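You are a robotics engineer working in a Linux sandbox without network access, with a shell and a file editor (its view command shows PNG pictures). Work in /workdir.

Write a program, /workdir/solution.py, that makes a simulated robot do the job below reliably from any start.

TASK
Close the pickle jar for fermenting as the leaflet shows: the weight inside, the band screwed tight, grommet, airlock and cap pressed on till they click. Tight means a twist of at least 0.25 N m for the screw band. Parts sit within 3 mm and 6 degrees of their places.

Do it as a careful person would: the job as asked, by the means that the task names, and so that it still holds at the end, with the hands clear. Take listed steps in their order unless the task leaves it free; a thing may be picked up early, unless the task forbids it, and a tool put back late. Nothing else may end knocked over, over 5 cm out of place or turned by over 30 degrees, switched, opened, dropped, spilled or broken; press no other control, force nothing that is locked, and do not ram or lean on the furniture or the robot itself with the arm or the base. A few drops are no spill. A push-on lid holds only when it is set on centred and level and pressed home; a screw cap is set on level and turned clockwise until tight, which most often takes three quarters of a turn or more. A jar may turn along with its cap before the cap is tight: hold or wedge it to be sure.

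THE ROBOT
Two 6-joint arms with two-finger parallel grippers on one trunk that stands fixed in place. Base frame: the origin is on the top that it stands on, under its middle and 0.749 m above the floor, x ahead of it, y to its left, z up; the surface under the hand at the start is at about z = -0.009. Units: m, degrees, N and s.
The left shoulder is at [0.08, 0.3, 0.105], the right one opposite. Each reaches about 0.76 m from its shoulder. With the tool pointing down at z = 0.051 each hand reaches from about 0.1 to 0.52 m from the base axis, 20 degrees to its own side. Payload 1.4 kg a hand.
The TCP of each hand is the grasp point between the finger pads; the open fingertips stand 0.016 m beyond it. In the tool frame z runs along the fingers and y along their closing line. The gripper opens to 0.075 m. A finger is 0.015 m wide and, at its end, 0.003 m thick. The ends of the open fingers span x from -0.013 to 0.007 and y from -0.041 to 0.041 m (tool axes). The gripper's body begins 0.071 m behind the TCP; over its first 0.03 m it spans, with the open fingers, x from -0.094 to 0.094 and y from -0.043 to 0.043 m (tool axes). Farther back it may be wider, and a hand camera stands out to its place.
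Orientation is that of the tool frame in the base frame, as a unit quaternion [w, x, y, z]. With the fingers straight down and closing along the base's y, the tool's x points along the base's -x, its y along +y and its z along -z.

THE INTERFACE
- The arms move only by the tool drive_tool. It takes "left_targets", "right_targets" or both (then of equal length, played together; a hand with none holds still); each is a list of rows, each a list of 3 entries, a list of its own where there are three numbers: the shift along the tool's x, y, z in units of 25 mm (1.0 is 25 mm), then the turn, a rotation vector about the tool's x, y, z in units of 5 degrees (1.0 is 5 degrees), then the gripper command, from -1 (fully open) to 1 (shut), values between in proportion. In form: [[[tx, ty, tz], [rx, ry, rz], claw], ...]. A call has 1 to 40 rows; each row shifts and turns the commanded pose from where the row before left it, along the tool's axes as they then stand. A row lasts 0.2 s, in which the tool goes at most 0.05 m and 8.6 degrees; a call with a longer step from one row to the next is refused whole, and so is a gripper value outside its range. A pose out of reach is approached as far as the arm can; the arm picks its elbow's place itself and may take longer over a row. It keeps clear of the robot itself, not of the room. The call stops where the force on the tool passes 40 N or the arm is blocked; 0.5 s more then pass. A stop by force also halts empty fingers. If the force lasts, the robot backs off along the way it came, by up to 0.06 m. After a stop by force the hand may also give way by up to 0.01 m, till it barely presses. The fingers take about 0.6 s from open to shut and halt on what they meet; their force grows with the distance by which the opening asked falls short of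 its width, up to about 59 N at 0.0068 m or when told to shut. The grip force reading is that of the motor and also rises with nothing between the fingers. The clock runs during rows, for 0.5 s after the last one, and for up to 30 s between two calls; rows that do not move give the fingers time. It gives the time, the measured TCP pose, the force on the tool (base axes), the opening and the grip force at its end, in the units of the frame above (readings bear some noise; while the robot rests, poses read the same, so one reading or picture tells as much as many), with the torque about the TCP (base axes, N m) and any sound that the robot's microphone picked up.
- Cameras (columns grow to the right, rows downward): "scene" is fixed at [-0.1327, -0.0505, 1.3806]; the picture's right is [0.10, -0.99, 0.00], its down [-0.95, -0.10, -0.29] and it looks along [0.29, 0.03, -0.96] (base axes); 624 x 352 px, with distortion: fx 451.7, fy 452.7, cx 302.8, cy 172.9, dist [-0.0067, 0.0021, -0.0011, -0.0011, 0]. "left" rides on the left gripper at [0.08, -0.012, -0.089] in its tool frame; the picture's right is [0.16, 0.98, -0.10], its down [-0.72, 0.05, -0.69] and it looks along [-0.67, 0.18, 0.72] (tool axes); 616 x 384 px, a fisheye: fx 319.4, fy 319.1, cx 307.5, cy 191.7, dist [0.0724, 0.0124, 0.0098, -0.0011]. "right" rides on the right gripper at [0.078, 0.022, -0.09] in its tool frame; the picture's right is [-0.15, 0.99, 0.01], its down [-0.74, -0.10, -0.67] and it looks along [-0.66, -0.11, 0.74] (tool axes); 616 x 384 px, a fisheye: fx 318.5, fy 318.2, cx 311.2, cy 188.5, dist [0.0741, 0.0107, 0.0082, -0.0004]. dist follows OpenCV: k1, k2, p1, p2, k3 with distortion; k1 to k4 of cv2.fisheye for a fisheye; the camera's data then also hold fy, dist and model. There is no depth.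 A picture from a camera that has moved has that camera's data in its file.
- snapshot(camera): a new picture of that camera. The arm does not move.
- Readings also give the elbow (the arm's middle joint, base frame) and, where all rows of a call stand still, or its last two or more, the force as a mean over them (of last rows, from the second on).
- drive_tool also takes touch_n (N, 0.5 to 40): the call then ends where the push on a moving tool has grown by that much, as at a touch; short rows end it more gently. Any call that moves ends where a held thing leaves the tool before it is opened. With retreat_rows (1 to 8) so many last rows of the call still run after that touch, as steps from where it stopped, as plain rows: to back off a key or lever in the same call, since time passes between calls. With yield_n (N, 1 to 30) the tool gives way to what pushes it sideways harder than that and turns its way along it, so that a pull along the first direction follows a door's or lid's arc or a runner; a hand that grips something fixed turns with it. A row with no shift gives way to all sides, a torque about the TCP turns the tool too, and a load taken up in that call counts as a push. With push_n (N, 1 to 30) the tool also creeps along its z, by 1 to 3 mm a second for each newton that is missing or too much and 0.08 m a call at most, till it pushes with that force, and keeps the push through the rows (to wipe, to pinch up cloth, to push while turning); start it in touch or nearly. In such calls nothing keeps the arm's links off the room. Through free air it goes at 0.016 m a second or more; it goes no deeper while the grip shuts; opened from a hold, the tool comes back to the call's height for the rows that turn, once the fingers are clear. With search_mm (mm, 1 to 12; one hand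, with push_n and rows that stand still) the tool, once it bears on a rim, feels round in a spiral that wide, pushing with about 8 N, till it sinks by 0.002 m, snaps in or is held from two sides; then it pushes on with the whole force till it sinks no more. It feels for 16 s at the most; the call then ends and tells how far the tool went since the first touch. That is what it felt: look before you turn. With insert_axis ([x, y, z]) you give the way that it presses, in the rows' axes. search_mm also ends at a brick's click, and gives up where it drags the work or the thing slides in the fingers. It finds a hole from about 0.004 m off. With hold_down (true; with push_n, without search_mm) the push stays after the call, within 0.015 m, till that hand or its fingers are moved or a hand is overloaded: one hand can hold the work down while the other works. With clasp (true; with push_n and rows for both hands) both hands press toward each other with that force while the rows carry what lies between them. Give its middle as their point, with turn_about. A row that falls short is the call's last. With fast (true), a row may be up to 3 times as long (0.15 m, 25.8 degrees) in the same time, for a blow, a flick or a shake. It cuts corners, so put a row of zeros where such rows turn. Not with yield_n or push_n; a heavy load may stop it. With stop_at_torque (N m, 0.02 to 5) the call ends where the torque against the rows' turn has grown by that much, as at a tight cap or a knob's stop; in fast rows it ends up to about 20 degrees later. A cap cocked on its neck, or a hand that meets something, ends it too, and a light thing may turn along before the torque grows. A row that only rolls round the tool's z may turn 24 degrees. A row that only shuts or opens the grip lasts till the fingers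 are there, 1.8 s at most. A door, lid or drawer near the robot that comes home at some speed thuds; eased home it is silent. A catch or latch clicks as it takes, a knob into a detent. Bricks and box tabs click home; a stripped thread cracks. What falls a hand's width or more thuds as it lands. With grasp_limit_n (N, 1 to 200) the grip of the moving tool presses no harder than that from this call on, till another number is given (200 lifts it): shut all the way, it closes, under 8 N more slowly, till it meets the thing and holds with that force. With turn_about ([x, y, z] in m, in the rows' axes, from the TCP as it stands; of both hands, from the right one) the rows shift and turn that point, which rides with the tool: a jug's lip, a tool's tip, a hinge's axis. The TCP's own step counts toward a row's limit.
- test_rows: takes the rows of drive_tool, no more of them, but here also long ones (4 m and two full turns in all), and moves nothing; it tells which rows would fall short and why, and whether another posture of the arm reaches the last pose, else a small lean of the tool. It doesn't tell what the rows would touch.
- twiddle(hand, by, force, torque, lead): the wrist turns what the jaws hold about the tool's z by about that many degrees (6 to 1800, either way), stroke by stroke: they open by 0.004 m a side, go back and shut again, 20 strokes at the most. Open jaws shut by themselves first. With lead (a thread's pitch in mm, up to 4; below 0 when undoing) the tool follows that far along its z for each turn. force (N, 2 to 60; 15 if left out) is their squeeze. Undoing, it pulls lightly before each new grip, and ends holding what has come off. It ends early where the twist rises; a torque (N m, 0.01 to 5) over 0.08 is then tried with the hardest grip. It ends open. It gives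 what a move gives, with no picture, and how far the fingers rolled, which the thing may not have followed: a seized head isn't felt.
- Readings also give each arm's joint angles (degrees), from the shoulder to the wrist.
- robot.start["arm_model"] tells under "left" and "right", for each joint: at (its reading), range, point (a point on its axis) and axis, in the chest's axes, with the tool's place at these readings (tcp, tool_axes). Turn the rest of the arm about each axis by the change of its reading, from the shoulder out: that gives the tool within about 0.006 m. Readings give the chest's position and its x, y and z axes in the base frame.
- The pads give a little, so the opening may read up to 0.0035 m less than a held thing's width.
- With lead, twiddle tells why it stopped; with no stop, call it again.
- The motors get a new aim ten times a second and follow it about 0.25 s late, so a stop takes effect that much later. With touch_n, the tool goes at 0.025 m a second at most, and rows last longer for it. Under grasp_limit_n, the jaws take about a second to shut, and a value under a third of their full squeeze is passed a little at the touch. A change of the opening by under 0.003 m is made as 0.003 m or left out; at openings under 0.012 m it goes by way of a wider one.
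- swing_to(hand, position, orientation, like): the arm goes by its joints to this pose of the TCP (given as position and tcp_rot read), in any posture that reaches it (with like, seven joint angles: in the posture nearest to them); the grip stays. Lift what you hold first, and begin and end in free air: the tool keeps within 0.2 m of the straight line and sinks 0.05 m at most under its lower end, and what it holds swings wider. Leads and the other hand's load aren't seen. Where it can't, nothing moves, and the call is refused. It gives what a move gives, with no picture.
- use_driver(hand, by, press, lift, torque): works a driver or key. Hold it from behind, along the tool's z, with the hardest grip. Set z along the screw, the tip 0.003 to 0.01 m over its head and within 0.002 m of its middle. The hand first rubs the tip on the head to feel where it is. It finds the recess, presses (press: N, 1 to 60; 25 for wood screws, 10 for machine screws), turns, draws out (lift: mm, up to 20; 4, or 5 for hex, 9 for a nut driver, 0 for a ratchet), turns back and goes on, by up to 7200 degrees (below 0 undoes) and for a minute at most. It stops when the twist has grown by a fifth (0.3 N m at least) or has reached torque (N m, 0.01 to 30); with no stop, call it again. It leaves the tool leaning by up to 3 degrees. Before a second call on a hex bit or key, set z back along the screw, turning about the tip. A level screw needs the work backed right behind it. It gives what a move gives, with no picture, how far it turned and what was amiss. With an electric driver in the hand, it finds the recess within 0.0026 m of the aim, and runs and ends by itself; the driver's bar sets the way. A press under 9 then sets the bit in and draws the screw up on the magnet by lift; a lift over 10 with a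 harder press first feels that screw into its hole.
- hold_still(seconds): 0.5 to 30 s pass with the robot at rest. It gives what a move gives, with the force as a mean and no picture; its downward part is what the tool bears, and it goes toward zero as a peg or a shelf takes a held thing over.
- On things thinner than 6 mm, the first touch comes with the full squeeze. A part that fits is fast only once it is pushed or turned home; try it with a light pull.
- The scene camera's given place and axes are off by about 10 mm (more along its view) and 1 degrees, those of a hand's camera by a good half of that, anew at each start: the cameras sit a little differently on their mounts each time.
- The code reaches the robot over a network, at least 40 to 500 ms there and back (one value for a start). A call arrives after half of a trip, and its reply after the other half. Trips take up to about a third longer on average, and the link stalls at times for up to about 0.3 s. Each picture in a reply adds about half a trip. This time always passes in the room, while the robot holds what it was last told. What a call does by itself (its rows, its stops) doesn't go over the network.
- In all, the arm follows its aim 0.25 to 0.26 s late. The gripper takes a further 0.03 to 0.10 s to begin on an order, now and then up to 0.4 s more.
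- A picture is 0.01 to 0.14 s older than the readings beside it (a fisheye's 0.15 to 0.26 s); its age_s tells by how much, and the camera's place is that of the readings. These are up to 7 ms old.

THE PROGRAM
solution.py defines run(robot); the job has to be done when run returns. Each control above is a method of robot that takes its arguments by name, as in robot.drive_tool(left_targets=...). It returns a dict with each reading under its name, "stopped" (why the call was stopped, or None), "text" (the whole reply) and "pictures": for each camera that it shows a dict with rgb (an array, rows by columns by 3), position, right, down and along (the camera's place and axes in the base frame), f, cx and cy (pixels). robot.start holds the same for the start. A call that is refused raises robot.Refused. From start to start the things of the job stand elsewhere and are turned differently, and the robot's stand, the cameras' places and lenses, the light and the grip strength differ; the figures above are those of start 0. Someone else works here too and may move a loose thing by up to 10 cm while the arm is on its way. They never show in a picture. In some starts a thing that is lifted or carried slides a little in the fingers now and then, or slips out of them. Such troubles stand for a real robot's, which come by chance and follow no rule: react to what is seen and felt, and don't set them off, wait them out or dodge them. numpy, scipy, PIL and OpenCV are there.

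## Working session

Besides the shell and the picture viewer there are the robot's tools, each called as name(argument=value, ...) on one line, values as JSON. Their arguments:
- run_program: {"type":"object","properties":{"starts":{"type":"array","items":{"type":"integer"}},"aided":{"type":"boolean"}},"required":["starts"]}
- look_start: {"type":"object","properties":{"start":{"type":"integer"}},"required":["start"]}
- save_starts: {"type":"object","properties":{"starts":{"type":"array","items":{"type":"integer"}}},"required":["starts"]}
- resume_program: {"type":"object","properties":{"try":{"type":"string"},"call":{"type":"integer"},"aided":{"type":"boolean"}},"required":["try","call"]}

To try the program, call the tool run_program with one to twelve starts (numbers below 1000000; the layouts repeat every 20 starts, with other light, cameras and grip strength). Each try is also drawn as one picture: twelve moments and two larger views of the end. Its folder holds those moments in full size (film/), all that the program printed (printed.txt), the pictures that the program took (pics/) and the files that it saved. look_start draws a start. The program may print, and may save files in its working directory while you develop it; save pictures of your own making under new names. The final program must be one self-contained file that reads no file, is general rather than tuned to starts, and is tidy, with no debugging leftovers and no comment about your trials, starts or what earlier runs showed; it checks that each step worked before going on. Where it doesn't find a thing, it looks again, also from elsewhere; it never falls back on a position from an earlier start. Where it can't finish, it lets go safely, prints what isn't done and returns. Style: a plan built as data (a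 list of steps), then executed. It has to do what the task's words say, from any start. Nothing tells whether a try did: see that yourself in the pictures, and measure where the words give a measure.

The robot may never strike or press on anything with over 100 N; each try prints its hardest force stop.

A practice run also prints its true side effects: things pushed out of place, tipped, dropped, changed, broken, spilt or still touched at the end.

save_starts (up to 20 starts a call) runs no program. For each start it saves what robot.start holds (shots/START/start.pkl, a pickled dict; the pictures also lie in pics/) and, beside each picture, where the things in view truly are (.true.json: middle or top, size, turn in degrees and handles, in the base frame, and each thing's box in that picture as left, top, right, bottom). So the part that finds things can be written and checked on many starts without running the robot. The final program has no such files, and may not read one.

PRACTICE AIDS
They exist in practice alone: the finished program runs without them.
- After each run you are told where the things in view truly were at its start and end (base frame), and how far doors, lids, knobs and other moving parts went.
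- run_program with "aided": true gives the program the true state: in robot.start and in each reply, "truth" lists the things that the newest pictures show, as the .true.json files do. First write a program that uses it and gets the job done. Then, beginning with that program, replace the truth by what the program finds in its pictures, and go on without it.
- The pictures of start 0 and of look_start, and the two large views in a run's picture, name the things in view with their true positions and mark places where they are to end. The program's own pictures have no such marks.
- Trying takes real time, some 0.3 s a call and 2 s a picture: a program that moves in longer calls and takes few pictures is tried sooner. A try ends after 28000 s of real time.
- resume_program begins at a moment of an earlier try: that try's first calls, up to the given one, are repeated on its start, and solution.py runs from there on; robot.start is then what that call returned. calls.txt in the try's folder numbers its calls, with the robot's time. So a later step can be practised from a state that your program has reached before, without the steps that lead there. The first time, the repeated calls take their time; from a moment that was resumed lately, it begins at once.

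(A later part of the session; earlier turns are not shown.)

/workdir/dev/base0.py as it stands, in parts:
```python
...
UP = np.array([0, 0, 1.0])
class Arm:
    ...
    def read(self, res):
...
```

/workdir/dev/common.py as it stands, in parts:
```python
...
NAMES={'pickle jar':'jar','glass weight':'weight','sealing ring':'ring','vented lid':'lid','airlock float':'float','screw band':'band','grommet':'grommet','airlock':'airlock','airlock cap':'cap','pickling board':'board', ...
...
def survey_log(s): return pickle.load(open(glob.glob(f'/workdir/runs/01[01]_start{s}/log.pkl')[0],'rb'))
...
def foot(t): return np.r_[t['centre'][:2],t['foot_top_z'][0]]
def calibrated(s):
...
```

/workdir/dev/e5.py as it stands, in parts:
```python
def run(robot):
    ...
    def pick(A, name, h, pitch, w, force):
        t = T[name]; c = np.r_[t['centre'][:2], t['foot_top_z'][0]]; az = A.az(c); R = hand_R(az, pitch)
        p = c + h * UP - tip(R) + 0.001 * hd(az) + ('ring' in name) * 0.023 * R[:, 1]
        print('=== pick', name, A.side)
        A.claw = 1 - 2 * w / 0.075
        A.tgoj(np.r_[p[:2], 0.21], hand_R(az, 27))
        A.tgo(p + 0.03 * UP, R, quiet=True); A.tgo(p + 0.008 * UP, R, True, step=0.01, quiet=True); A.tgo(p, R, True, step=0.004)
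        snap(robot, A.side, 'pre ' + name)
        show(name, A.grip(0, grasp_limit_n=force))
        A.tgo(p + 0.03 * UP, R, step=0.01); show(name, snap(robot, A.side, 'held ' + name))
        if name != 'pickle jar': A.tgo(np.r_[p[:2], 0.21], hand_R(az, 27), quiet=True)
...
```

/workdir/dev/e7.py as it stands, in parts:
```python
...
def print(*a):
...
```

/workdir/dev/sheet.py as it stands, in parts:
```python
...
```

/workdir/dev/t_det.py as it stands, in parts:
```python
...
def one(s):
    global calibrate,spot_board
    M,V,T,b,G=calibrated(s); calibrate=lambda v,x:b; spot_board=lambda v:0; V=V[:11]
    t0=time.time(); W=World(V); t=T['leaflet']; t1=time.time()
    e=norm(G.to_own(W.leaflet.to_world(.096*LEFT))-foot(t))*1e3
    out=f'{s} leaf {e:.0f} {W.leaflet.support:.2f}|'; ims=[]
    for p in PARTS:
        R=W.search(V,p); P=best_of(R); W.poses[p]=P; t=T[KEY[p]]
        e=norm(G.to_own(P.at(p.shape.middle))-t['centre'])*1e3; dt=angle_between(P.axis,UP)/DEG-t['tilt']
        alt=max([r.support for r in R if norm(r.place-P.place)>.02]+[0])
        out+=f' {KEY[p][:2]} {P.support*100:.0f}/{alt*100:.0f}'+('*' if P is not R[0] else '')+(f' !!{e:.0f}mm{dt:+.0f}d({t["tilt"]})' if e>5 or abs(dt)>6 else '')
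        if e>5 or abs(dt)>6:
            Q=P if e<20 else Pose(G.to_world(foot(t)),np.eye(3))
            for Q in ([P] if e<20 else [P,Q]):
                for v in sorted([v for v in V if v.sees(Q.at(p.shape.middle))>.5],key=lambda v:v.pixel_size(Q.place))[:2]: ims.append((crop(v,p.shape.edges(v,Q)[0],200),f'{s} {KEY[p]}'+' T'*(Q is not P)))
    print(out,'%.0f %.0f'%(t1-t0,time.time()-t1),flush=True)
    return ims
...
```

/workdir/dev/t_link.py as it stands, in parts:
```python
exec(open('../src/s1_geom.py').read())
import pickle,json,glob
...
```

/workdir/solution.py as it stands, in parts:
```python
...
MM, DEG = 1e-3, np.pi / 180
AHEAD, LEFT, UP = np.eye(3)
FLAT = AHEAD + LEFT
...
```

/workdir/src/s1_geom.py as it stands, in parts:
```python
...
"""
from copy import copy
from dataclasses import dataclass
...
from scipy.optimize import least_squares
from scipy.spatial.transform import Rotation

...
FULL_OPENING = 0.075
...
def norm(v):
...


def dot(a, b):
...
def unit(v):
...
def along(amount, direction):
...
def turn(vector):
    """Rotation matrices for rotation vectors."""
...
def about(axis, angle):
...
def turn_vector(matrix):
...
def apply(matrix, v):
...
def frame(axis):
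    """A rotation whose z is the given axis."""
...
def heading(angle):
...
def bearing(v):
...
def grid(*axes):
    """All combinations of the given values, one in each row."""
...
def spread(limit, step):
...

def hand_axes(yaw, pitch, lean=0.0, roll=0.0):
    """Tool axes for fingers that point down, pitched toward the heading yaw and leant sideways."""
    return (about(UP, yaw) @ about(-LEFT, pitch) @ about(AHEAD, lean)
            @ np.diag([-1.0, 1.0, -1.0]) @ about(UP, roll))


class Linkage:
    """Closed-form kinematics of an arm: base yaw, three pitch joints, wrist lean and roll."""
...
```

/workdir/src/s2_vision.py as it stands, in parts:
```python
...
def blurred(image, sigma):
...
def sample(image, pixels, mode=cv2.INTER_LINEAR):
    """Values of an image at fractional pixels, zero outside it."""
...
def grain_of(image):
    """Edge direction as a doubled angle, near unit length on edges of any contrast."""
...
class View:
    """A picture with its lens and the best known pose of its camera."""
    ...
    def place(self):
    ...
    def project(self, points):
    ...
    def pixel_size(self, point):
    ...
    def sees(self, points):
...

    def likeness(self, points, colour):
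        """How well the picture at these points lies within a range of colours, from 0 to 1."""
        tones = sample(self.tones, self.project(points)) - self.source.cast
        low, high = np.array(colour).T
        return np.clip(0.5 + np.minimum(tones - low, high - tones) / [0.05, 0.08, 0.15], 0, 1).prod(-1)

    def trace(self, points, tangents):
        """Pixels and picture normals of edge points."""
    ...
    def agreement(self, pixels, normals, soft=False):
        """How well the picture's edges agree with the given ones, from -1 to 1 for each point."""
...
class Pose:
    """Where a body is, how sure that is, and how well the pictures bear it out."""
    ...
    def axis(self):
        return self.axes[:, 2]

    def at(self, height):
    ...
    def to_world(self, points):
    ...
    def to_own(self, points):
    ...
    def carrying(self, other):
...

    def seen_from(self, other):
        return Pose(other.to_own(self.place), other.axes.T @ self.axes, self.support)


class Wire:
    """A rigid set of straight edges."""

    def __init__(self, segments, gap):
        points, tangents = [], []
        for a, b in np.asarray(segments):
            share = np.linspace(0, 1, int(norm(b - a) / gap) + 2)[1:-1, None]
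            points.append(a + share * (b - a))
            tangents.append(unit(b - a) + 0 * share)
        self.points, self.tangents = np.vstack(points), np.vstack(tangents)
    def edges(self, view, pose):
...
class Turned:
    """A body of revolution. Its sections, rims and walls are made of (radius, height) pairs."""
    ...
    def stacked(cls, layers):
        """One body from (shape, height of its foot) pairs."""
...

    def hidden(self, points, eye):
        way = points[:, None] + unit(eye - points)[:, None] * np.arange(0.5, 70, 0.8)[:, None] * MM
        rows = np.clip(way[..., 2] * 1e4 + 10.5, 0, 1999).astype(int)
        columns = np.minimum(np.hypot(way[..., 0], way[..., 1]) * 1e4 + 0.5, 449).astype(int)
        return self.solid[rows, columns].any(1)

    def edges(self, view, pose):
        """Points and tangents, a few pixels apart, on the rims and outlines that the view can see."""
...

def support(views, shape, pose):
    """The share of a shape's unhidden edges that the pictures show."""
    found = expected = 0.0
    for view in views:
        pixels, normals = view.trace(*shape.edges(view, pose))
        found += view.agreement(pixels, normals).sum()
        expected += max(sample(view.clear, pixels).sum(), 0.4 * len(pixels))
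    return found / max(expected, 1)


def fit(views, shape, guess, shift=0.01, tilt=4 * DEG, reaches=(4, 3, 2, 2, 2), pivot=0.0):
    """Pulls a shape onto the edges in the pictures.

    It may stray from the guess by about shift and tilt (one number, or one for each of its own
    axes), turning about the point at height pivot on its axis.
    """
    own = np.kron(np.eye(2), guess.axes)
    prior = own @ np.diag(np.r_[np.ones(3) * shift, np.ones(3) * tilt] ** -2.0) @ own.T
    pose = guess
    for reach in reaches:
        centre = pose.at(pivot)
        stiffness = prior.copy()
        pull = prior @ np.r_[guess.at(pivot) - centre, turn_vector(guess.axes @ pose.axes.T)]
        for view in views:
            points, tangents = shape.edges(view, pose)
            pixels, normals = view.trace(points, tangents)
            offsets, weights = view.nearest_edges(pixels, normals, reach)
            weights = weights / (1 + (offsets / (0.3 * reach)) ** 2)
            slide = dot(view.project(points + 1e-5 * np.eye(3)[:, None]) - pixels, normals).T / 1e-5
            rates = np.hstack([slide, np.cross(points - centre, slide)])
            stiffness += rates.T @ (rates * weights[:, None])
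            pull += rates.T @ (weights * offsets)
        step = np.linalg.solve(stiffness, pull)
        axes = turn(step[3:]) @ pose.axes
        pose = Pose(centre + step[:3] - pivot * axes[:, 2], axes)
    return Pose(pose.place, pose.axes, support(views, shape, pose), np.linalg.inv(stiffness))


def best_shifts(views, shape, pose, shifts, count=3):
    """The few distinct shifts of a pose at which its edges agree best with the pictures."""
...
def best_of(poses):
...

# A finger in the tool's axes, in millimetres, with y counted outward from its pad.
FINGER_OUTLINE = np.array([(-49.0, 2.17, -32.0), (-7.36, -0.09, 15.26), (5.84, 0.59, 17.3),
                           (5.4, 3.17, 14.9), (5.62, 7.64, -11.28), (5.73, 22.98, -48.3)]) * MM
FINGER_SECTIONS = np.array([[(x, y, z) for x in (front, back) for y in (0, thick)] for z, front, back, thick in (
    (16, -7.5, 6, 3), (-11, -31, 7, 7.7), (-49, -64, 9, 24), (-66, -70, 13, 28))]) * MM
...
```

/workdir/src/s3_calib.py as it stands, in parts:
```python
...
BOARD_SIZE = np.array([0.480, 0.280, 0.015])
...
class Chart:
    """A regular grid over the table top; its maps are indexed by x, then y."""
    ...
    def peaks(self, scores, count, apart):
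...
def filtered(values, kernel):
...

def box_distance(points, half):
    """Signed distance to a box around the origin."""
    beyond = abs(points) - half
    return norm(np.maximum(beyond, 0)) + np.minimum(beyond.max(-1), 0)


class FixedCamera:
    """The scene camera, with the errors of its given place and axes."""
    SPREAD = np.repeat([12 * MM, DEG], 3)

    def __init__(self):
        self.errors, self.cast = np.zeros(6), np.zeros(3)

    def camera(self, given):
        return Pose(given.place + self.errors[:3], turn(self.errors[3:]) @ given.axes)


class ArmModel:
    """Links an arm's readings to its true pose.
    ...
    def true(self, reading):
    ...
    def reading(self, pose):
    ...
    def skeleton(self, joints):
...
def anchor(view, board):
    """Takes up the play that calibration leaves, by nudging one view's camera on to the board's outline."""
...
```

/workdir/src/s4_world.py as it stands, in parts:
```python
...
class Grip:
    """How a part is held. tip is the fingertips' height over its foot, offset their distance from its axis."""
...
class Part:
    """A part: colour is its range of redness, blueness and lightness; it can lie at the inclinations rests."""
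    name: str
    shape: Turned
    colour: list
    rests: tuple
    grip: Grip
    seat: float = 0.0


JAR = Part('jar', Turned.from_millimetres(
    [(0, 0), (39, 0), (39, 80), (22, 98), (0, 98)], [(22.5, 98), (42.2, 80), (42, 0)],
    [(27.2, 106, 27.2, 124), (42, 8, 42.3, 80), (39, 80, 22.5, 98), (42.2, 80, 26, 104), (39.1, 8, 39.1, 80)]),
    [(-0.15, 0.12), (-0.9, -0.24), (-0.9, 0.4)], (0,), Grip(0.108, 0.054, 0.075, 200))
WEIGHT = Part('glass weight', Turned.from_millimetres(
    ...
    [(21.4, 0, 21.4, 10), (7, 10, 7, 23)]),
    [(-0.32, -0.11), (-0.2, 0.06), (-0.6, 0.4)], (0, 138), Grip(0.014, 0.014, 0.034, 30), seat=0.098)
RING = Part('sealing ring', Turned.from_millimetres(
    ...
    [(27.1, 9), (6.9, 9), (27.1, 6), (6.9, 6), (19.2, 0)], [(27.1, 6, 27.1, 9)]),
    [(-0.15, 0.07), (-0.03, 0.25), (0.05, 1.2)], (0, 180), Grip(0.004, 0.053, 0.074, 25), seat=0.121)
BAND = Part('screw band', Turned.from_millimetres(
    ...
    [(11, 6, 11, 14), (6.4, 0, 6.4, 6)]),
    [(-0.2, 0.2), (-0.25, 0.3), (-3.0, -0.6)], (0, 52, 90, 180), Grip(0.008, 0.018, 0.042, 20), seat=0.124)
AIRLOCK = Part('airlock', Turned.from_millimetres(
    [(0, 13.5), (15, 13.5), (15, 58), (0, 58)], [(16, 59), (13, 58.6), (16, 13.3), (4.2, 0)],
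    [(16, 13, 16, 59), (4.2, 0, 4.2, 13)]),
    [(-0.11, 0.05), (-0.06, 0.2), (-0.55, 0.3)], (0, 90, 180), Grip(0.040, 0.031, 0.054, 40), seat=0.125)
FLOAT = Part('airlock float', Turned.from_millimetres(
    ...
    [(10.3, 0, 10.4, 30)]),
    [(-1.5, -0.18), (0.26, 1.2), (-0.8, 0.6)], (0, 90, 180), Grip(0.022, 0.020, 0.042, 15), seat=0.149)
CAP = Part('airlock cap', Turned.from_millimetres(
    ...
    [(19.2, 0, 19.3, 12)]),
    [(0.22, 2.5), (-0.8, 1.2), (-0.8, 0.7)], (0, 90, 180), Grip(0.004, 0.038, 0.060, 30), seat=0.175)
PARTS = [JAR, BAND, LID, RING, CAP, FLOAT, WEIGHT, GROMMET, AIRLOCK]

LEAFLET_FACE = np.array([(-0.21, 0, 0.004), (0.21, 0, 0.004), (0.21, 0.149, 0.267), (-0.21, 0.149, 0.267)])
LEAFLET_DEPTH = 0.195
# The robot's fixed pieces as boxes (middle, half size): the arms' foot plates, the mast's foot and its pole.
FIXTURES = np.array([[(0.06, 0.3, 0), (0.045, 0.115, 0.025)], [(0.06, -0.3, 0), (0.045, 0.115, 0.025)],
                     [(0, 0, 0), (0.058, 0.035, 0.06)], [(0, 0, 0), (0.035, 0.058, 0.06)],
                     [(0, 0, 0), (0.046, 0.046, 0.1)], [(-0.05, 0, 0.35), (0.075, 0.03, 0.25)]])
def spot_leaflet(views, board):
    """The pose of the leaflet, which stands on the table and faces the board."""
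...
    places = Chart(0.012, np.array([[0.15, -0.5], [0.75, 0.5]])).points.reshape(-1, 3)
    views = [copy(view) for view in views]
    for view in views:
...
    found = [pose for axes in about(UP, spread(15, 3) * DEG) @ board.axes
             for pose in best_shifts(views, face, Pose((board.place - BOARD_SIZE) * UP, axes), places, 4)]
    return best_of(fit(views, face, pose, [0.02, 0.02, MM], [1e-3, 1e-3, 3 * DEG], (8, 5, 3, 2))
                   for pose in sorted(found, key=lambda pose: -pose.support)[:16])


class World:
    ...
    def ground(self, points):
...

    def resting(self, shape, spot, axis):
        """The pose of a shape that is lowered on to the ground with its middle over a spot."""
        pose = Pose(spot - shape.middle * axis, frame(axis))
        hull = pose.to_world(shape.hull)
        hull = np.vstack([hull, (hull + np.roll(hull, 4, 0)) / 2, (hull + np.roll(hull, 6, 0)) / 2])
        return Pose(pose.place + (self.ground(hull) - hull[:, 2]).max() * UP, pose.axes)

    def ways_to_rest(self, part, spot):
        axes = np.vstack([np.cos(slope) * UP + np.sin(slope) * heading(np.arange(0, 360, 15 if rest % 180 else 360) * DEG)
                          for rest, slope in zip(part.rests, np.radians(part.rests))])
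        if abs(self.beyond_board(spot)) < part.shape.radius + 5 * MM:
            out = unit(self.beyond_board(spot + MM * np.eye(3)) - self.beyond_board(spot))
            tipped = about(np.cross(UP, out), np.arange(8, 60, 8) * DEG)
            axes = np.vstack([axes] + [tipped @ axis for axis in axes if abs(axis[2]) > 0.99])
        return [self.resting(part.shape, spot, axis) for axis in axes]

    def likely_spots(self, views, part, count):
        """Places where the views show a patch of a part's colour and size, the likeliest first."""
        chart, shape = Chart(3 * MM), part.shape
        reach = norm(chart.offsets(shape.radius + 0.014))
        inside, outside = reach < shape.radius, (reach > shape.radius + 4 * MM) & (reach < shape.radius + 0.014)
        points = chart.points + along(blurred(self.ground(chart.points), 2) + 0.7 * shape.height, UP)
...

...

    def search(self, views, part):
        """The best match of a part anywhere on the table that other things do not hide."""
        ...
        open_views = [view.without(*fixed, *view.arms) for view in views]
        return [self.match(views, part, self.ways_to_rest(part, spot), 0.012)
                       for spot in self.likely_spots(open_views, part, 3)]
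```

```bash
cd /workdir && python - <<'E'
s=open('src/s4_world.py').read()
s=s.replace('''        view.soft_grain = blurred(view.grain, 0.007 / view.pixel_size(view.eye * FLAT))
''','''        width = 0.006 / view.pixel_size(view.eye * FLAT)
        view.soft_grain = blurred(view.grain, width) - blurred(view.grain, 3 * width)
''').replace("places, 4)]","places, 2)]").replace("-pose.support)[:16])","-pose.support)[:8])")
a=s.index('    def likely_spots'); b=s.index('    def search')
s=s[:a]+'''    def likely_spots(self, views, part):
        """Places where the views show a patch of a part's colour and size, or its top rim."""
        chart, shape = Chart(2 * MM), part.shape
        offsets = chart.offsets(shape.radius + 0.014)
        reach, (rim_radius, rim_height) = norm(offsets), shape.rims[0]
        inside = (reach < shape.radius) & (reach > shape.sections[0][:, 0].min() - 3 * MM)
        outside = (reach > shape.radius + 4 * MM) & (reach < shape.radius + 0.014)
        rim = abs(reach - rim_radius) < 2 * MM
        points = chart.points + along(blurred(self.ground(chart.points), 3) + rim_height, UP)
        colour = grain = weight = 0
        for view in views:
            pixels = view.project(points)
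            shown = sample(view.clear, pixels) * np.minimum(1, MM / view.pixel_size(points))
            colour += shown * view.likeness(pixels, part.colour)
            grain += along(shown, grain_of(sample(view.image, pixels)))
            weight += shown
        colour, grain = colour / (weight + 0.3), along(1 / (weight + 0.3), grain)
        patch = filtered(colour, inside / inside.sum())
        circle = sum(filtered(grain[..., i], rim * wave(2 * bearing(offsets))) for i, wave in enumerate((np.cos, np.sin)))
        spots = []
        for scores in (circle * patch, patch - filtered(colour, outside / outside.sum())):
            spots += [spot for spot, _ in chart.peaks(scores, 2, 2 * shape.radius)
                      if all(norm(spot - other) > 6 * MM for other in spots)]
        return spots

    def match(self, views, part, guesses, reach):
        """The best fit of a part near any of the guesses, of which the first is the likeliest.

        Its support counts both edges and colour.
        """
        shape, middle = self.shape(part), guesses[0].at(part.shape.middle)
        views = [view for view in views if view.sees(guesses[0].to_world(shape.core)).mean() > 0.4]
        views = sorted(views, key=lambda view: view.pixel_size(middle))[:5]
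        if not views:
            return Pose(guesses[0].place, guesses[0].axes)
        steps = spread(reach, max(reach / 9, 2 * views[0].pixel_size(middle)))
        shifts = grid(steps, steps, [-3 * MM, 0, 3 * MM])
        first, *others = (best_shifts(views, shape, guess, shifts, 1)[0] for guess in guesses)
        found = [fit(views, shape, start, [2 * MM, 2 * MM, MM], 3 * DEG, (3, 2, 2), shape.middle)
                 for start in [first] + sorted(others, key=lambda pose: -pose.support)[:4]]
        for pose in found:
            core = [view.project(pose.to_world(part.shape.core)) for view in views]
            shown = np.array([sample(view.clear, pixels) for view, pixels in zip(views, core)])
            alike = np.array([view.likeness(pixels, part.colour) for view, pixels in zip(views, core)])
            pose.support *= min(1, 1.5 * (shown * alike).sum() / (shown.sum() + 1)) * (1 if pose is found[0] else 0.92)
        return best_of(found)

'''+s[b:]
s=s.replace("self.likely_spots(open_views, part, 3)","self.likely_spots(open_views, part)")
open('src/s4_world.py','w').write(s)
s=open('src/s2_vision.py').read()
s=s.replace("def likeness(self, points, colour)","def likeness(self, pixels, colour)").replace("at these points lies","at these pixels lies").replace("sample(self.tones, self.project(points))","sample(self.tones, pixels)")
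open('src/s2_vision.py','w').write(s)
s=open('dev/t_det.py').read()
s=s.replace("[:2]: ims","[:1]: ims").replace("+('*' if P is not R[0] else '')","+('*' if norm(P.place-R[0].place)>.02 else '')")
open('dev/t_det.py','w').write(s)
E
cd dev && python t_det.py "range(20)" 2>&1 | tail -22
```

```text
0 leaf 1 0.67| ja 41/0 ba 71/2 li 71/14* ri 57/26* ca 71/37 fl 55/0 we 35/16 gr 38/20* ai 18/12* !!84mm+56d(0) 2 14
1 leaf 2 0.69| ja 32/1 ba 67/2* li 77/16 ri 74/23 ca 65/0 fl 48/1 we 41/14 gr 43/17* ai 34/6 2 15
2 leaf 0 0.64| ja 39/5* ba 46/12 li 64/11 ri 71/24 ca 71/15 fl 64/3 we 49/4 gr 50/1 !!6mm+1d(0) ai 40/14 2 15
3 leaf 4 0.70| ja 44/0 ba 67/2 li 74/3 ri 78/19* ca 65/3 fl 73/0 we 48/11 gr 57/14* ai 43/19* 2 15
4 leaf 472 0.20| ja 27/4* ba 59/6 li 66/12* ri 55/17 ca 67/29 fl 37/1 we 40/9* gr 46/29* ai 44/13* 2 13
5 leaf 2 0.74| ja 43/12* ba 69/4* li 54/9 ri 73/25* ca 72/1 fl 47/0 we 51/13 gr 67/17* ai 13/10* !!425mm+90d(0) 2 14
6 leaf 1 0.56| ja 23/1 ba 58/4 li 77/4 ri 74/19 ca 62/1 fl 71/0 we 48/11 gr 63/12* ai 36/22* 2 14
7 leaf 2 0.60| ja 38/0 ba 67/2 li 68/14* ri 60/21* ca 39/0 fl 56/6 we 34/1 gr 58/37* ai 26/13* 2 14
8 leaf 3 0.67| ja 29/2 ba 62/7 li 66/13* ri 73/22 ca 71/1 fl 71/3 we 47/12 gr 60/6* ai 34/25* 2 15
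9 leaf 2 0.62| ja 34/0 !!6mm+0d(0) ba 54/7* li 48/1 ri 62/21* ca 64/5 fl 47/1 we 26/21* !!563mm+137d(0) gr 41/3* ai 30/27* 2 15
10 leaf 1 0.68| ja 33/0 ba 70/4 li 77/8 ri 75/15* ca 69/0 fl 64/4 we 21/0 gr 57/20* ai 38/13* 2 14
11 leaf 2 0.61| ja 40/0 !!6mm-3d(12) ba 70/5 li 76/8* ri 73/21* ca 58/14 fl 69/2 we 41/0 gr 57/8* ai 10/6 !!371mm+90d(0) 2 14
12 leaf 3 0.58| ja 26/5* ba 47/4* li 54/7 ri 59/17* !!5mm+1d(0) ca 61/0 fl 67/0 we 46/6 gr 38/17* ai 35/12* 2 15
13 leaf 4 0.67| ja 42/0 ba 67/2 li 71/9* ri 70/21 ca 59/0 fl 57/5 we 30/6 gr 63/24* ai 28/8* 2 13
15 leaf 2 0.67| ja 38/0 ba 65/3 li 68/5 ri 72/23 ca 75/0 fl 57/0 we 18/10 gr 51/12* ai 11/8 !!163mm+87d(0) 2 14
14 leaf 3 0.55| ja 22/11* ba 62/7 li 76/3 ri 69/26 ca 77/0 fl 64/0 we 53/12 gr 53/4* ai 45/9* 2 15
16 leaf 2 0.64| ja 21/0 !!5mm+0d(0) ba 57/5* li 69/13 ri 65/24* ca 68/5 fl 56/1 we 37/12 gr 52/11* ai 35/9* 2 14
17 leaf 3 0.62| ja 36/0 ba 63/1 !!6mm+2d(0) li 68/1 !!7mm+1d(0) ri 54/19* ca 73/0 fl 70/3 we 55/8 gr 55/7* ai 17/11* !!227mm+91d(0) 2 14
18 leaf 2 0.65| ja 31/0 !!6mm+0d(0) ba 74/5* li 65/2 ri 60/20* ca 71/0 fl 63/1 we 39/19 gr 56/17* ai 32/5* 2 14
19 leaf 3 0.75| ja 36/1 ba 60/0 li 77/10* ri 59/12* ca 73/9 fl 73/2 we 53/26* gr 67/9* ai 32/10* 2 17
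```

View /workdir/v/a.png

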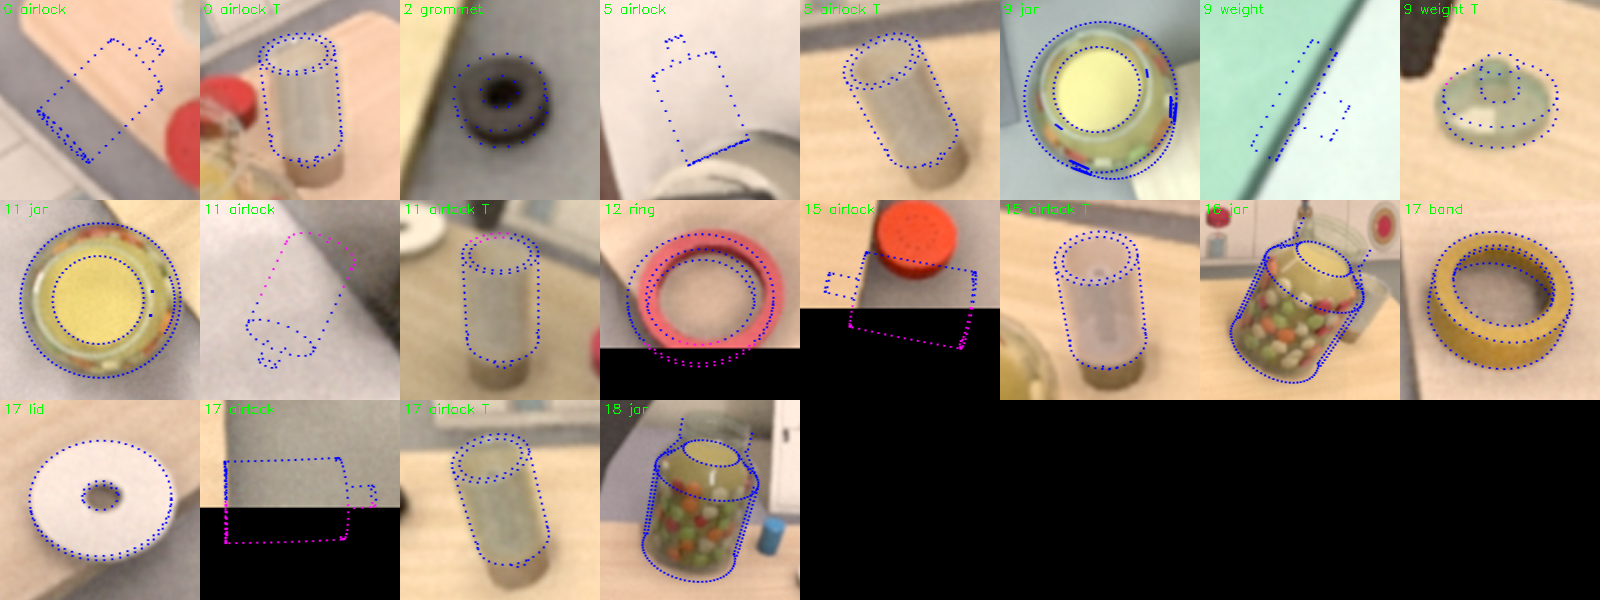

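```bash
cd /workdir/dev && cat > t_s.py <<'E'
exec(open('common.py').read())
S={}
for s in range(20):
    T={}
    for e in survey_log(s): T.update({NAMES[t['name']]:t for t in e['truth'] if t['name'] in NAMES})
    for k,t in T.items(): S.setdefault(k,set()).add(tuple(int(x*1000+.5) for x in t['size']))
    T0={NAMES[t['name']]:t for t in survey_log(s)[0]['truth'] if t['name'] in NAMES}
    for k in T0:
        if norm(np.array(T0[k]['centre'])-T[k]['centre'])>.002: print(s,k,'moved',T0[k]['centre'],T[k]['centre'])
print(S)
M,V,T,b,G=calibrated(17); V=V[:11]
for v in V:
    anchor(v,b)
    Q=Pose(G.to_world(foot(T['lid'])),np.eye(3))
    if v.sees(Q.place)>.5: 
        P=best_shifts([v],LID.shape,Q,grid(spread(10,.5),spread(10,.5),[0])*MM,1)[0]; print((P.place-Q.place)*1e3,b.to_own(Q.place),T['board'])
M,V,T,b,G=calibrated(4); V=V[:11]
t=T['leaflet']; P=G.carrying(Pose(foot(t),about(UP,t['yaw']*DEG))); P.place=P.to_world(-.096*LEFT); face = Wire(list(zip(LEAFLET_FACE, np.roll(LEAFLET_FACE, 1, 0))), 0.02)
print(P.place,bearing(b.axes[:,0])/DEG,fit(V,face,P).support)
E
python t_s.py
```

```text
{'jar': {(84, 84, 124)}, 'weight': {(43, 43, 23)}, 'ring': {(53, 53, 8)}, 'lid': {(53, 54, 9)}, 'float': {(21, 21, 30)}, 'band': {(61, 62, 20)}, 'grommet': {(21, 22, 14)}, 'airlock': {(32, 32, 59)}, 'cap': {(39, 39, 12)}, 'board': {(480, 280, 32)}, 'leaflet': {(420, 193, 265)}}
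[-2.5  1.   0. ] [-0.14 -0.12  0.  ] {'name': 'pickling board', 'centre': [0.354, -0.033, 0.009], 'size': [0.48, 0.28, 0.032], 'yaw': -91.0, 'tilt': 0, 'foot_top_z': [-0.007, 0.025]}
[-2.  4.  0.] [-0.14 -0.12  0.  ] {'name': 'pickling board', 'centre': [0.354, -0.033, 0.009], 'size': [0.48, 0.28, 0.032], 'yaw': -91.0, 'tilt': 0, 'foot_top_z': [-0.007, 0.025]}
[-2.5 -1.   0. ] [-0.14 -0.12  0.  ] {'name': 'pickling board', 'centre': [0.354, -0.033, 0.009], 'size': [0.48, 0.28, 0.032], 'yaw': -91.0, 'tilt': 0, 'foot_top_z': [-0.007, 0.025]}
[-6.  4.  0.] [-0.14 -0.12  0.  ] {'name': 'pickling board', 'centre': [0.354, -0.033, 0.009], 'size': [0.48, 0.28, 0.032], 'yaw': -91.0, 'tilt': 0, 'foot_top_z': [-0.007, 0.025]}
[-7.   1.5  0. ] [-0.14 -0.12  0.  ] {'name': 'pickling board', 'centre': [0.354, -0.033, 0.009], 'size': [0.48, 0.28, 0.032], 'yaw': -91.0, 'tilt': 0, 'foot_top_z': [-0.007, 0.025]}
[-2.   1.5  0. ] [-0.14 -0.12  0.  ] {'name': 'pickling board', 'centre': [0.354, -0.033, 0.009], 'size': [0.48, 0.28, 0.032], 'yaw': -91.0, 'tilt': 0, 'foot_top_z': [-0.007, 0.025]}
[-2.   1.5  0. ] [-0.14 -0.12  0.  ] {'name': 'pickling board', 'centre': [0.354, -0.033, 0.009], 'size': [0.48, 0.28, 0.032], 'yaw': -91.0, 'tilt': 0, 'foot_top_z': [-0.007, 0.025]}
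[-1.5  0.   0. ] [-0.14 -0.12  0.  ] {'name': 'pickling board', 'centre': [0.354, -0.033, 0.009], 'size': [0.48, 0.28, 0.032], 'yaw': -91.0, 'tilt': 0, 'foot_top_z': [-0.007, 0.025]}
[-4.  -0.5  0. ] [-0.14 -0.12  0.  ] {'name': 'pickling board', 'centre': [0.354, -0.033, 0.009], 'size': [0.48, 0.28, 0.032], 'yaw': -91.0, 'tilt': 0, 'foot_top_z': [-0.007, 0.025]}
[-5.  -0.5  0. ] [-0.14 -0.12  0.  ] {'name': 'pickling board', 'centre': [0.354, -0.033, 0.009], 'size': [0.48, 0.28, 0.032], 'yaw': -91.0, 'tilt': 0, 'foot_top_z': [-0.007, 0.025]}
[ 0.28 -0.28 -0.  ] -125.85069917200057 0.42231065768719317
```

```bash
cd /workdir && python - <<'E'
s=open('src/s2_vision.py').read()
a=s.index('def support('); b=s.index('def fit(')
s=s[:a]+'''def support(views, shape, pose):
    """The share of a shape's unhidden edges that the pictures show, less what one direction alone adds."""
    found, shown, directions = [], [], []
    for view in views:
        pixels, normals = view.trace(*shape.edges(view, pose))
        found.append(view.agreement(pixels, normals))
        shown.append(sample(view.clear, pixels))
        directions.append(np.exp(2j * bearing(normals)))
    total = 1 + sum(max(mask.sum(), 0.3 * len(mask)) for mask in shown)
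    share = sum(map(np.sum, found)) / total
    return share - sum(abs((f - share * s) @ d) for f, s, d in zip(found, shown, directions)) / total


'''+s[b:]
open('src/s2_vision.py','w').write(s)
s=open('src/s4_world.py').read()
s=s.replace("which stands on the table and faces the board","which stands on the table behind the board")
s=s.replace("places = Chart(0.012, np.array([[0.15, -0.5], [0.75, 0.5]])).points.reshape(-1, 3)","places = board.to_world(grid(spread(0.45, 0.008), np.arange(0.12, 0.35, 0.008), [0])) * FLAT").replace("spread(15, 3)","spread(14, 2)")
s=s.replace('''        spots = []
        for scores''','''        spots = [self.board.to_world(SOCKET) * FLAT] if part is AIRLOCK else []
        for scores''')
s=s.replace("LEAFLET_FACE = np","SOCKET, SOCKET_SIZE = np.array([0.12, 0.05, 0.0]), np.array([0.016, 0.016, 0.017])\nLEAFLET_FACE = np")
open('src/s4_world.py','w').write(s)
E
cd dev && python t_det.py "range(20)" 2>&1 | tail -22 | tr -d '*'
```

```text
0 leaf 1 0.63| ja 36/0 ba 67/0 li 69/3 ri 49/23 ca 66/21 fl 48/0 we 30/11 gr 32/10 ai 28/2 2 14
1 leaf 2 0.61| ja 28/0 ba 64/1 li 75/5 ri 71/20 ca 59/0 fl 43/0 we 37/9 gr 37/6 ai 30/0 2 14
2 leaf 0 0.57| ja 37/0 ba 44/6 li 61/8 ri 68/21 ca 68/10 fl 57/1 we 44/1 gr 45/0 !!6mm+1d(0) ai 33/11 2 14
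3 leaf 3 0.67| ja 37/0 ba 63/1 li 71/1 ri 75/18 ca 63/0 fl 70/0 we 42/2 gr 53/3 ai 38/7 2 15
4 leaf 1 0.45| ja 23/1 ba 53/2 li 60/6 ri 51/14 ca 60/1 fl 31/0 we 33/2 gr 39/4 ai 32/6 2 14
5 leaf 2 0.70| ja 39/8 ba 65/3 li 52/2 ri 69/21 ca 68/1 fl 45/-0 we 43/9 gr 64/4 ai 32/3 2 14
6 leaf 1 0.52| ja 22/0 ba 58/1 li 74/2 ri 71/17 ca 57/0 fl 68/0 we 45/1 gr 61/7 ai 36/3 2 14
7 leaf 2 0.50| ja 35/0 ba 64/1 li 66/3 ri 55/17 ca 35/0 fl 48/0 we 27/0 gr 53/21 ai 21/3 2 14
8 leaf 3 0.62| ja 25/1 ba 56/2 li 63/2 ri 71/19 ca 66/0 fl 66/1 we 39/2 gr 52/0 ai 28/21 2 15
9 leaf 2 0.53| ja 29/0 !!6mm+0d(0) ba 49/3 li 40/0 ri 56/16 ca 58/6 fl 43/1 we 17/10 gr 35/0 ai 20/10 2 15
10 leaf 1 0.60| ja 27/0 ba 66/3 li 73/3 ri 73/14 ca 62/0 fl 55/0 we 19/0 gr 52/5 ai 31/7 2 14
11 leaf 2 0.54| ja 37/0 !!6mm-3d(12) ba 67/1 li 74/2 ri 70/18 ca 48/8 fl 67/0 we 35/-0 gr 52/1 ai 17/2 2 15
12 leaf 3 0.50| ja 23/2 ba 42/1 li 46/1 ri 51/13 !!5mm+1d(0) ca 55/0 fl 61/0 we 41/3 gr 29/9 ai 32/1 2 15
13 leaf 4 0.56| ja 38/0 ba 64/1 li 66/3 ri 67/18 ca 54/0 fl 50/0 we 25/3 gr 61/8 ai 21/3 2 14
14 leaf 2 0.47| ja 19/6 ba 57/6 li 74/1 ri 65/20 ca 74/0 fl 59/0 we 46/8 gr 48/0 ai 42/3 2 15
15 leaf 2 0.64| ja 34/0 ba 61/1 li 63/4 ri 67/21 ca 71/0 fl 48/0 we 15/1 gr 47/9 ai 35/4 2 15
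16 leaf 2 0.57| ja 18/0 !!5mm+0d(0) ba 52/1 li 65/5 ri 62/19 ca 60/2 fl 46/1 we 31/6 gr 48/7 ai 30/3 2 15
17 leaf 3 0.58| ja 31/0 ba 59/0 !!6mm+2d(0) li 63/0 !!7mm+1d(0) ri 49/16 !!5mm+131d(25) ca 69/0 fl 67/2 we 49/2 gr 49/1 ai 26/1 2 15
18 leaf 2 0.58| ja 27/0 !!6mm+0d(0) ba 72/2 li 61/0 ri 52/17 ca 67/0 fl 60/0 we 35/14 gr 52/6 ai 28/3 2 14
19 leaf 3 0.70| ja 32/0 ba 55/0 li 73/0 ri 54/10 ca 68/4 fl 71/1 we 48/19 gr 65/3 ai 24/0 !!10mm+179d(0) 2 17
```

```bash
cd /workdir && df -h . | tail -1; ls runs/007_start3 runs/007_start3/pics | head -20; python - <<'E'
import pickle,re,collections
for f in ('runs/008_start3/printed.txt','runs/009_start3/printed.txt','runs/007_start1/printed.txt'):
    t=open(f).read()
    c=collections.Counter(re.sub(r'[-\d.]+','#',l)[-200:] for l in t.splitlines() if re.search('stop|reach|short|command|Refus',l))
    for k,v in c.most_common(5): print(v,k)
E
sed -n '/^class Arm/,/def line/p' dev/base0.py; tail -3 runs/009_start3/calls.txt | cut -c1-300
```

```text
/dev/vda        252G  2.5G   79G   4% /
runs/007_start3:
calls.txt
film
film.png
log.pkl
log.txt
pics
printed.txt
solution.py

runs/007_start3/pics:
000_left.json
000_left.png
000_right.json
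000_right.png
000_scene.json
000_scene.png
012_left.json
012_left.png
016_left.json
class Arm:
    def __init__(self, robot, side):
        self.r, self.side = robot, side
        self.s = 1 if side == 'left' else -1
        self.k = Kin((robot.start.get('arm_model') or MODEL)[side], np.array(robot.start['chest position']))
        self.read(robot.start)
        self.cp, self.cR = self.p.copy(), self.R.copy()
        self.claw = -1.0
        self.base = np.r_[self.k.pt[0][:2], 0]
    def read(self, res):
        s = self.side
        LAST.update({k: v for k, v in res.items() if k not in ('pictures', 'text')})
        self.p = np.array(res[s + '_position']); self.R = quat_R(res[s + '_tcp_rot'])
        self.q = np.radians(res[s + '_joint angles'])[Kin.J]
        self.f = np.array(res[s + '_force']); self.w = res[s + '_gripper_width']
        self.m = np.array(res[s + '_moment'])
    def follow(self, poses, quiet=False, **kw):
        for i in range(0, len(poses), 40):
            rows = []
            for p, R in poses[i:i + 40]:
                rows.append([(self.cR.T @ (p - self.cp) / 0.025).tolist(), (np.degrees(logr(self.cR.T @ R)) / 5).tolist(), self.claw])
                self.cp, self.cR = p, R
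            res = self.r.drive_tool(**{self.side + '_targets': rows}, **kw)
            self.read(res)
            extra = {k: v for k, v in res.items() if not (k.startswith('left_') or k.startswith('right_') or k.startswith('chest') or 'allow' in k or k in ('text', 'truth', 'pictures', 'time_s')) and v}
            if not quiet or extra:
                print(self.side, 'go', p.round(3), 'err', ((self.p - p) * 1e3).round(1), np.degrees(logr(self.R @ R.T)).round(1), 'F', self.f, 'M', self.m, 'w', self.w, res[self.side + '_gripper_force'], 't', res['time_s'], extra or '')
            if res['stopped'] or any('out of reach' in k for k in res):
                self.cp, self.cR = self.p.copy(), self.R.copy()
                break
        return res
    def line(self, p, R, step=0.04, n=None):
152 150.3 s drive_tool
153 151.3 s drive_tool
154 152.4 s drive_tool
```

```bash
cd /workdir && python - <<'E'
s=open('src/s1_geom.py').read()
s=s.replace("from scipy.spatial.transform","from scipy.spatial.distance import cdist\nfrom scipy.spatial.transform")
open('src/s1_geom.py','w').write(s)
s=open('src/s2_vision.py').read()
s=s.replace('''    def seen_from(self, other):
        return Pose(other.to_own(self.place), other.axes.T @ self.axes, self.support)
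''','''    def seen_from(self, other):
        return Pose(other.to_own(self.place), other.axes.T @ self.axes, self.support)

    def shifted(self, shift):
        return Pose(self.place + shift, self.axes, self.support)

    def turned(self, rotation, centre):
        return Pose(centre + apply(rotation, self.place - centre), rotation @ self.axes, self.support)

    def __getitem__(self, index):
        """One or several out of an array of poses."""
        return Pose(self.place[index], self.axes[index])
''').replace("return self.axes[:, 2]\n","return self.axes[..., 2]\n")
s=s.replace('''    def hidden(self''','''    def distance(self, points):
        """Signed distance to the cylinders that enclose the body's pieces."""
        across = np.stack([norm(points[..., :2]), points[..., 2]], -1)
        bounds = [(piece[:, 1].min(), *piece.max(0)) for piece in [*self.sections, *self.walls]]
        return np.min([box_distance(across - [0, (low + high) / 2], [radius, (high - low) / 2])
                       for low, radius, high in bounds], 0)

    def hidden(self''')
s=s.replace('''

# A finger in''','''

def sight(view, shape, guesses, reach, tilt, pivot):
    """The best fit of a shape in one view, looked for within reach of the guesses."""
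    centre = guesses[0].at(pivot)
    steps = spread(reach, 1.5 * view.pixel_size(centre))
    shifts = grid(steps, steps, [0]) @ frame(unit(centre - view.eye)).T
    starts = [start for guess in guesses for start in best_shifts([view], shape, guess, shifts, 2)]
    return best_of(fit([view], shape, start, 3 * MM, tilt, (3, 2, 2, 2), pivot)
                   for start in guesses[:1] + sorted(starts, key=lambda pose: -pose.support)[:3])


def blend(estimates):
    """The likeliest vector, given (vector, covariance) pairs."""
    weights = [np.linalg.inv(covariance) for _, covariance in estimates]
    return np.linalg.solve(sum(weights), sum(weight @ vector for weight, (vector, _) in zip(weights, estimates)))


# A finger in''')
open('src/s2_vision.py','w').write(s)
s=open('src/s3_calib.py').read()
a=s.index('def box_distance'); b=s.index('class FixedCamera'); box=s[a:b]; s=s[:a]+s[b:]
open('src/s3_calib.py','w').write(s)
s=open('src/s1_geom.py').read()
s=s.replace('def hand_axes',box+'def hand_axes'); open('src/s1_geom.py','w').write(s)
s=open('src/s4_world.py').read()
s=s.replace('''    def resting(self''','''    def seat_shape(self):
        """What shows best where the next part has to go: the parts that close the jar, or else the jar."""
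        if len(self.fitted) > 1:
            return Turned.stacked([(part.shape, part.seat) for part in self.fitted[1:]])
        return Turned(self.shape(JAR).sections, JAR.shape.rims, JAR.shape.walls)

    def room(self, points, radii, ignore=(), ground_weight=1):
        """The least gap between sets of spheres and the things on the table."""
        on_board, on_leaflet = self.board.to_own(points), self.leaflet.to_own(points)
        ground = np.minimum(points[..., 2] - self.table, box_distance(on_board + BOARD_SIZE * UP / 2, BOARD_SIZE / 2))
        leaflet = np.maximum(box_distance(on_leaflet - LEAFLET_BOX * LEFT, LEAFLET_BOX), on_leaflet @ LEAFLET_NORMAL)
        gaps = [leaflet - 8 * MM, box_distance(on_board - SOCKET, SOCKET_SIZE)]
        gaps += [box_distance(points - middle, half) for middle, half in FIXTURES]
        gaps += [self.shape(part).distance(pose.to_own(points)) for part, pose in self.poses.items()
                 if part not in ignore]
        return np.minimum(np.min(gaps, 0) - radii, ground_weight * (ground - radii)).min(-1)

    def resting(self''')
s=s.replace("LEAFLET_DEPTH = 0.195","LEAFLET_BOX, LEAFLET_NORMAL = np.array([0.21, 0.097, 0.267]), np.array([0, -0.866, 0.5])")
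s=s.replace('''    def ways_to_rest(self, part, spot):
''','''    def ways_to_rest(self, part, spot):
        """Poses in which a part could lie at a spot, the upright one first."""
        if part is AIRLOCK and norm(self.board.to_own(spot)[:2] - SOCKET[:2]) < 0.015:
            return [Pose(self.board.to_world(SOCKET) + 4 * MM * UP, np.eye(3))]
''')
s=s.replace('''        return [self.match(views, part, self.ways_to_rest(part, spot), 0.012)
                       for spot in self.likely_spots(open_views, part)]''','''        return best_of(self.match(views, part, self.ways_to_rest(part, spot), 0.012)
                       for spot in self.likely_spots(open_views, part))''')
s=s.replace("Grip(0.008, 0.018, 0.042, 20)","Grip(0.008, 0.022, 0.042, 12)").replace("Grip(0.040, 0.031,","Grip(0.032, 0.032,").replace("Grip(0.022, 0.020","Grip(0.022, 0.021").replace("Grip(0.004, 0.038","Grip(0.004, 0.039").replace("Grip(0.004, 0.053","Grip(0.004, 0.054").replace("(-0.32, -0.11)","(-0.32, -0.09)")
s=s.replace("    seat: float = 0.0\n","    seat: float = 0.0\n    proof: float = 0.3\n").replace("0.075, 200))","0.075, 200), proof=0.13)").replace("seat=0.098)","seat=0.098, proof=0.14)").replace("seat=0.125)","seat=0.125, proof=0.14)").replace("seat=0.124)","seat=0.124, proof=0.22)").replace("seat=0.149)","seat=0.149, proof=0.2)")
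open('src/s4_world.py','w').write(s)
E
cat > src/s5_arm.py <<'E'


# ---------------------------------------------------------------- moving an arm

class Setback(Exception):
    """An attempt went wrong in a way that another attempt may put right."""


def stepped(a, b, count):
    return [a + (b - a) * (i + 1) / count for i in range(count)]


class Arm:
    """One arm. The poses that it is given are true ones; its model turns them into commands."""
    WRIST_GIVE = np.array([0, 0, 0, 0.1, 0.1, 0])  # radians for each newton metre

    def __init__(self, robot, side):
        self.robot, self.side, self.sign = robot, side, 1 if side == 'left' else -1
        self.note(robot.start)
        linkage = Linkage(robot.start['arm_model'][side], np.array(robot.start['chest position']))
        self.model = ArmModel(linkage, self.reading, View(robot.start['pictures'][side]), self.width)
        self.aim, self.trim, self.adrift, self.opening = self.reading, np.zeros(6), True, FULL_OPENING
        self.load = self.hold = None
        self.sounds = ''

    def note(self, reply):
        axes = Rotation.from_quat(np.roll(reply[f'{self.side}_tcp_rot'], -1)).as_matrix()
        self.reading = Pose(np.array(reply[f'{self.side}_position']), axes)
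        self.force = np.array(reply.get(f'{self.side}_mean force', reply[f'{self.side}_force']))
        self.moment = np.array(reply[f'{self.side}_moment'])
        self.width = reply[f'{self.side}_gripper_width']

    @property
    def joints(self):
        return self.model.linkage.joints(self.reading.place, self.reading.axes)

    @property
    def tool(self):
        return self.model.true(self.reading)

    @property
    def held(self):
        """Where the part in the hand is."""
        return self.tool.carrying(self.hold)

    def slack(self, pose):
        return self.model.linkage.slack(self.model.joints(pose))

    def bearing_to(self, point):
        return bearing(point - self.model.linkage.base)

    def look(self):
        return self.model.view(self.robot.snapshot(camera=self.side)['pictures'][self.side], self.width)

    def spheres(self, joints, opening):
        """Middles and radii of spheres that cover the hand, its load and the arm, in that order."""
        hand = [(*point, 0.024) for point in grid([-0.072, -0.040, -0.005], spread(0.072, 0.036), [-0.09])]
        hand += [(*self.model.mount.place, 0.026), (0.03, 0, -0.13, 0.02), (-0.044, 0, -0.125, 0.04)]
        for near, far in zip(FINGER_SECTIONS, FINGER_SECTIONS[1:]):
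            for front, _, _, back in stepped(far, near, 4):
                radius = back[1] / 2
                hand += [(x, side * (opening / 2 + radius), front[2] - 1.5 * MM, radius)
                         for side in (1, -1) for x in np.linspace(front[0] + radius, back[0] - radius, 3)]
        if self.load:
            hand += [(*point, 0) for point in self.hold.to_world(self.load.shape.hull[::2])]
        hand, tool, chain = np.array(hand), self.model.pose(joints), self.model.skeleton(joints)
        shares = np.array([3, 2.5, 2, 1.8, 1.6, 1.4, 1.2, 1, 0.8, 0.6, 0.4])
        links = np.maximum(0, 1 - abs(shares[:, None] - np.arange(4))) @ chain
        middles = tool.place[..., None, :] + hand[:, :3] @ np.swapaxes(tool.axes, -1, -2)
        return np.concatenate([middles, links], -2), np.r_[hand[:, 3], [0.045] * len(shares)]

    def own_room(self, joints, middles, radii):
        """The least gap between the hand's spheres and the arm's own base and upper arm."""
        middles, radii = middles[:, radii < 0.045], radii[radii < 0.045]
        chain = self.model.skeleton(joints)[:, :, None]
        gaps = []
        for a, b, radius in ((self.model.linkage.base, chain[:, 0], 0.06), (chain[:, 0], chain[:, 1], 0.05)):
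            share = np.clip(dot(middles - a, b - a) / dot(b - a, b - a), 0, 1)
            gaps.append(norm(middles - a - along(share, b - a)) - radius - radii)
        return np.min(gaps, (0, 2))

    def within_reach(self, pose):
        """A pose, pitched up as far as the arm needs in order to reach it."""
        pitched = pose.turned(about(heading(self.model.joints(pose)[0] - np.pi / 2), np.arange(60) * DEG), pose.place)
        return pitched[np.argmax(self.slack(pitched) > 2 * DEG)]

    def drive(self, aims, **options):
        """Commands a series of poses as they are read. Returns why it stopped early, if it did."""
        claw = 1 - 2 * min(self.opening / FULL_OPENING, 1)
        for first in range(0, len(aims), 40):
            chunk = aims[first:first + 40]
            steps = [after.seen_from(before) for before, after in zip([self.aim] + chunk, chunk)]
            rows = [[(step.place / 0.025).tolist(), (turn_vector(step.axes) / (5 * DEG)).tolist(), claw]
                    for step in steps]
            try:
                reply = self.robot.drive_tool(**{f'{self.side}_targets': rows}, **options)
            except self.robot.Refused as refusal:
                raise Setback(f'a move was refused: {refusal}') from refusal
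            self.note(reply)
            self.aim = chunk[-1]
            self.sounds += str(reply.get('heard') or '')
            stop = reply['stopped'] or next((key for key in reply if 'out of reach' in key), None)
            if stop:
                self.aim, self.trim, self.adrift = self.reading, np.zeros(6), True
                if 'left the tool' in stop:
                    raise Setback('a part slipped out of the fingers')
                return stop
        return None

    def command(self, target, push=0.0):
        """The aim for a true pose, allowing for how the wrist gives under a downward push."""
        joints = self.model.joints(target)
        levers = (self.model.pose(joints + 1e-4 * np.eye(6)).place - self.model.pose(joints).place)[:, 2] / 1e-4
        return Pose(*self.model.linkage.pose(joints + self.trim - push * levers * self.WRIST_GIVE))

    def move(self, target, pace=0.012, push=0.0, **options):
        """Goes straight to a pose, by at most pace in each row."""
        if self.slack(target) < -2 * DEG:
            raise Setback('a pose is out of reach')
        step = self.command(target, push).seen_from(self.aim)
        whole = np.r_[step.place, turn_vector(step.axes)]
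        count = 1 + int(max(norm(whole[:3]) / pace, norm(whole[3:]) / (4 * DEG)))
        aims = [self.aim.carrying(Pose(way[:3], turn(way[3:]))) for way in stepped(0, whole, count)]
        return self.drive(aims + aims[-1:] * 2, **options)

    def settle(self, target, tolerance=0.6 * MM, pace=0.012):
        """Goes to a pose in free air and takes out what the soft joints fall short by."""
        for _ in range(4):
            if self.move(target, pace) or norm(self.tool.place - target.place) > 0.015:
                raise Setback('the hand met something on its way')
            miss = self.tool.seen_from(target)
            if norm(miss.place) < tolerance and norm(turn_vector(miss.axes)) < 1.5 * DEG:
                return
            self.trim += 0.8 * (self.model.joints(target) - self.joints)

    def follow(self, path):
        """Goes along a path of joint angles through free air."""
        if self.adrift:
            self.aim, self.adrift = self.reading, False
            quaternion = np.roll(Rotation.from_matrix(self.aim.axes).as_quat(), 1)
            with suppress(self.robot.Refused):
                self.robot.swing_to(hand=self.side, position=self.aim.place.tolist(), orientation=quaternion.tolist())
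        self.trim = np.zeros(6)
        aims = Pose(*self.model.linkage.pose(path))
        if self.drive([aims[i] for i in [*range(len(path)), -1, -1]]):
            raise Setback('the arm was stopped on its way')

    def set_fingers(self, opening, force=None):
        self.opening = opening
        self.drive([self.aim] * 2, **({'grasp_limit_n': force} if force else {}))
E
sed -i 's/^from copy import copy/from contextlib import suppress\nfrom copy import copy/' src/s1_geom.py
```

```text
(no output)
```

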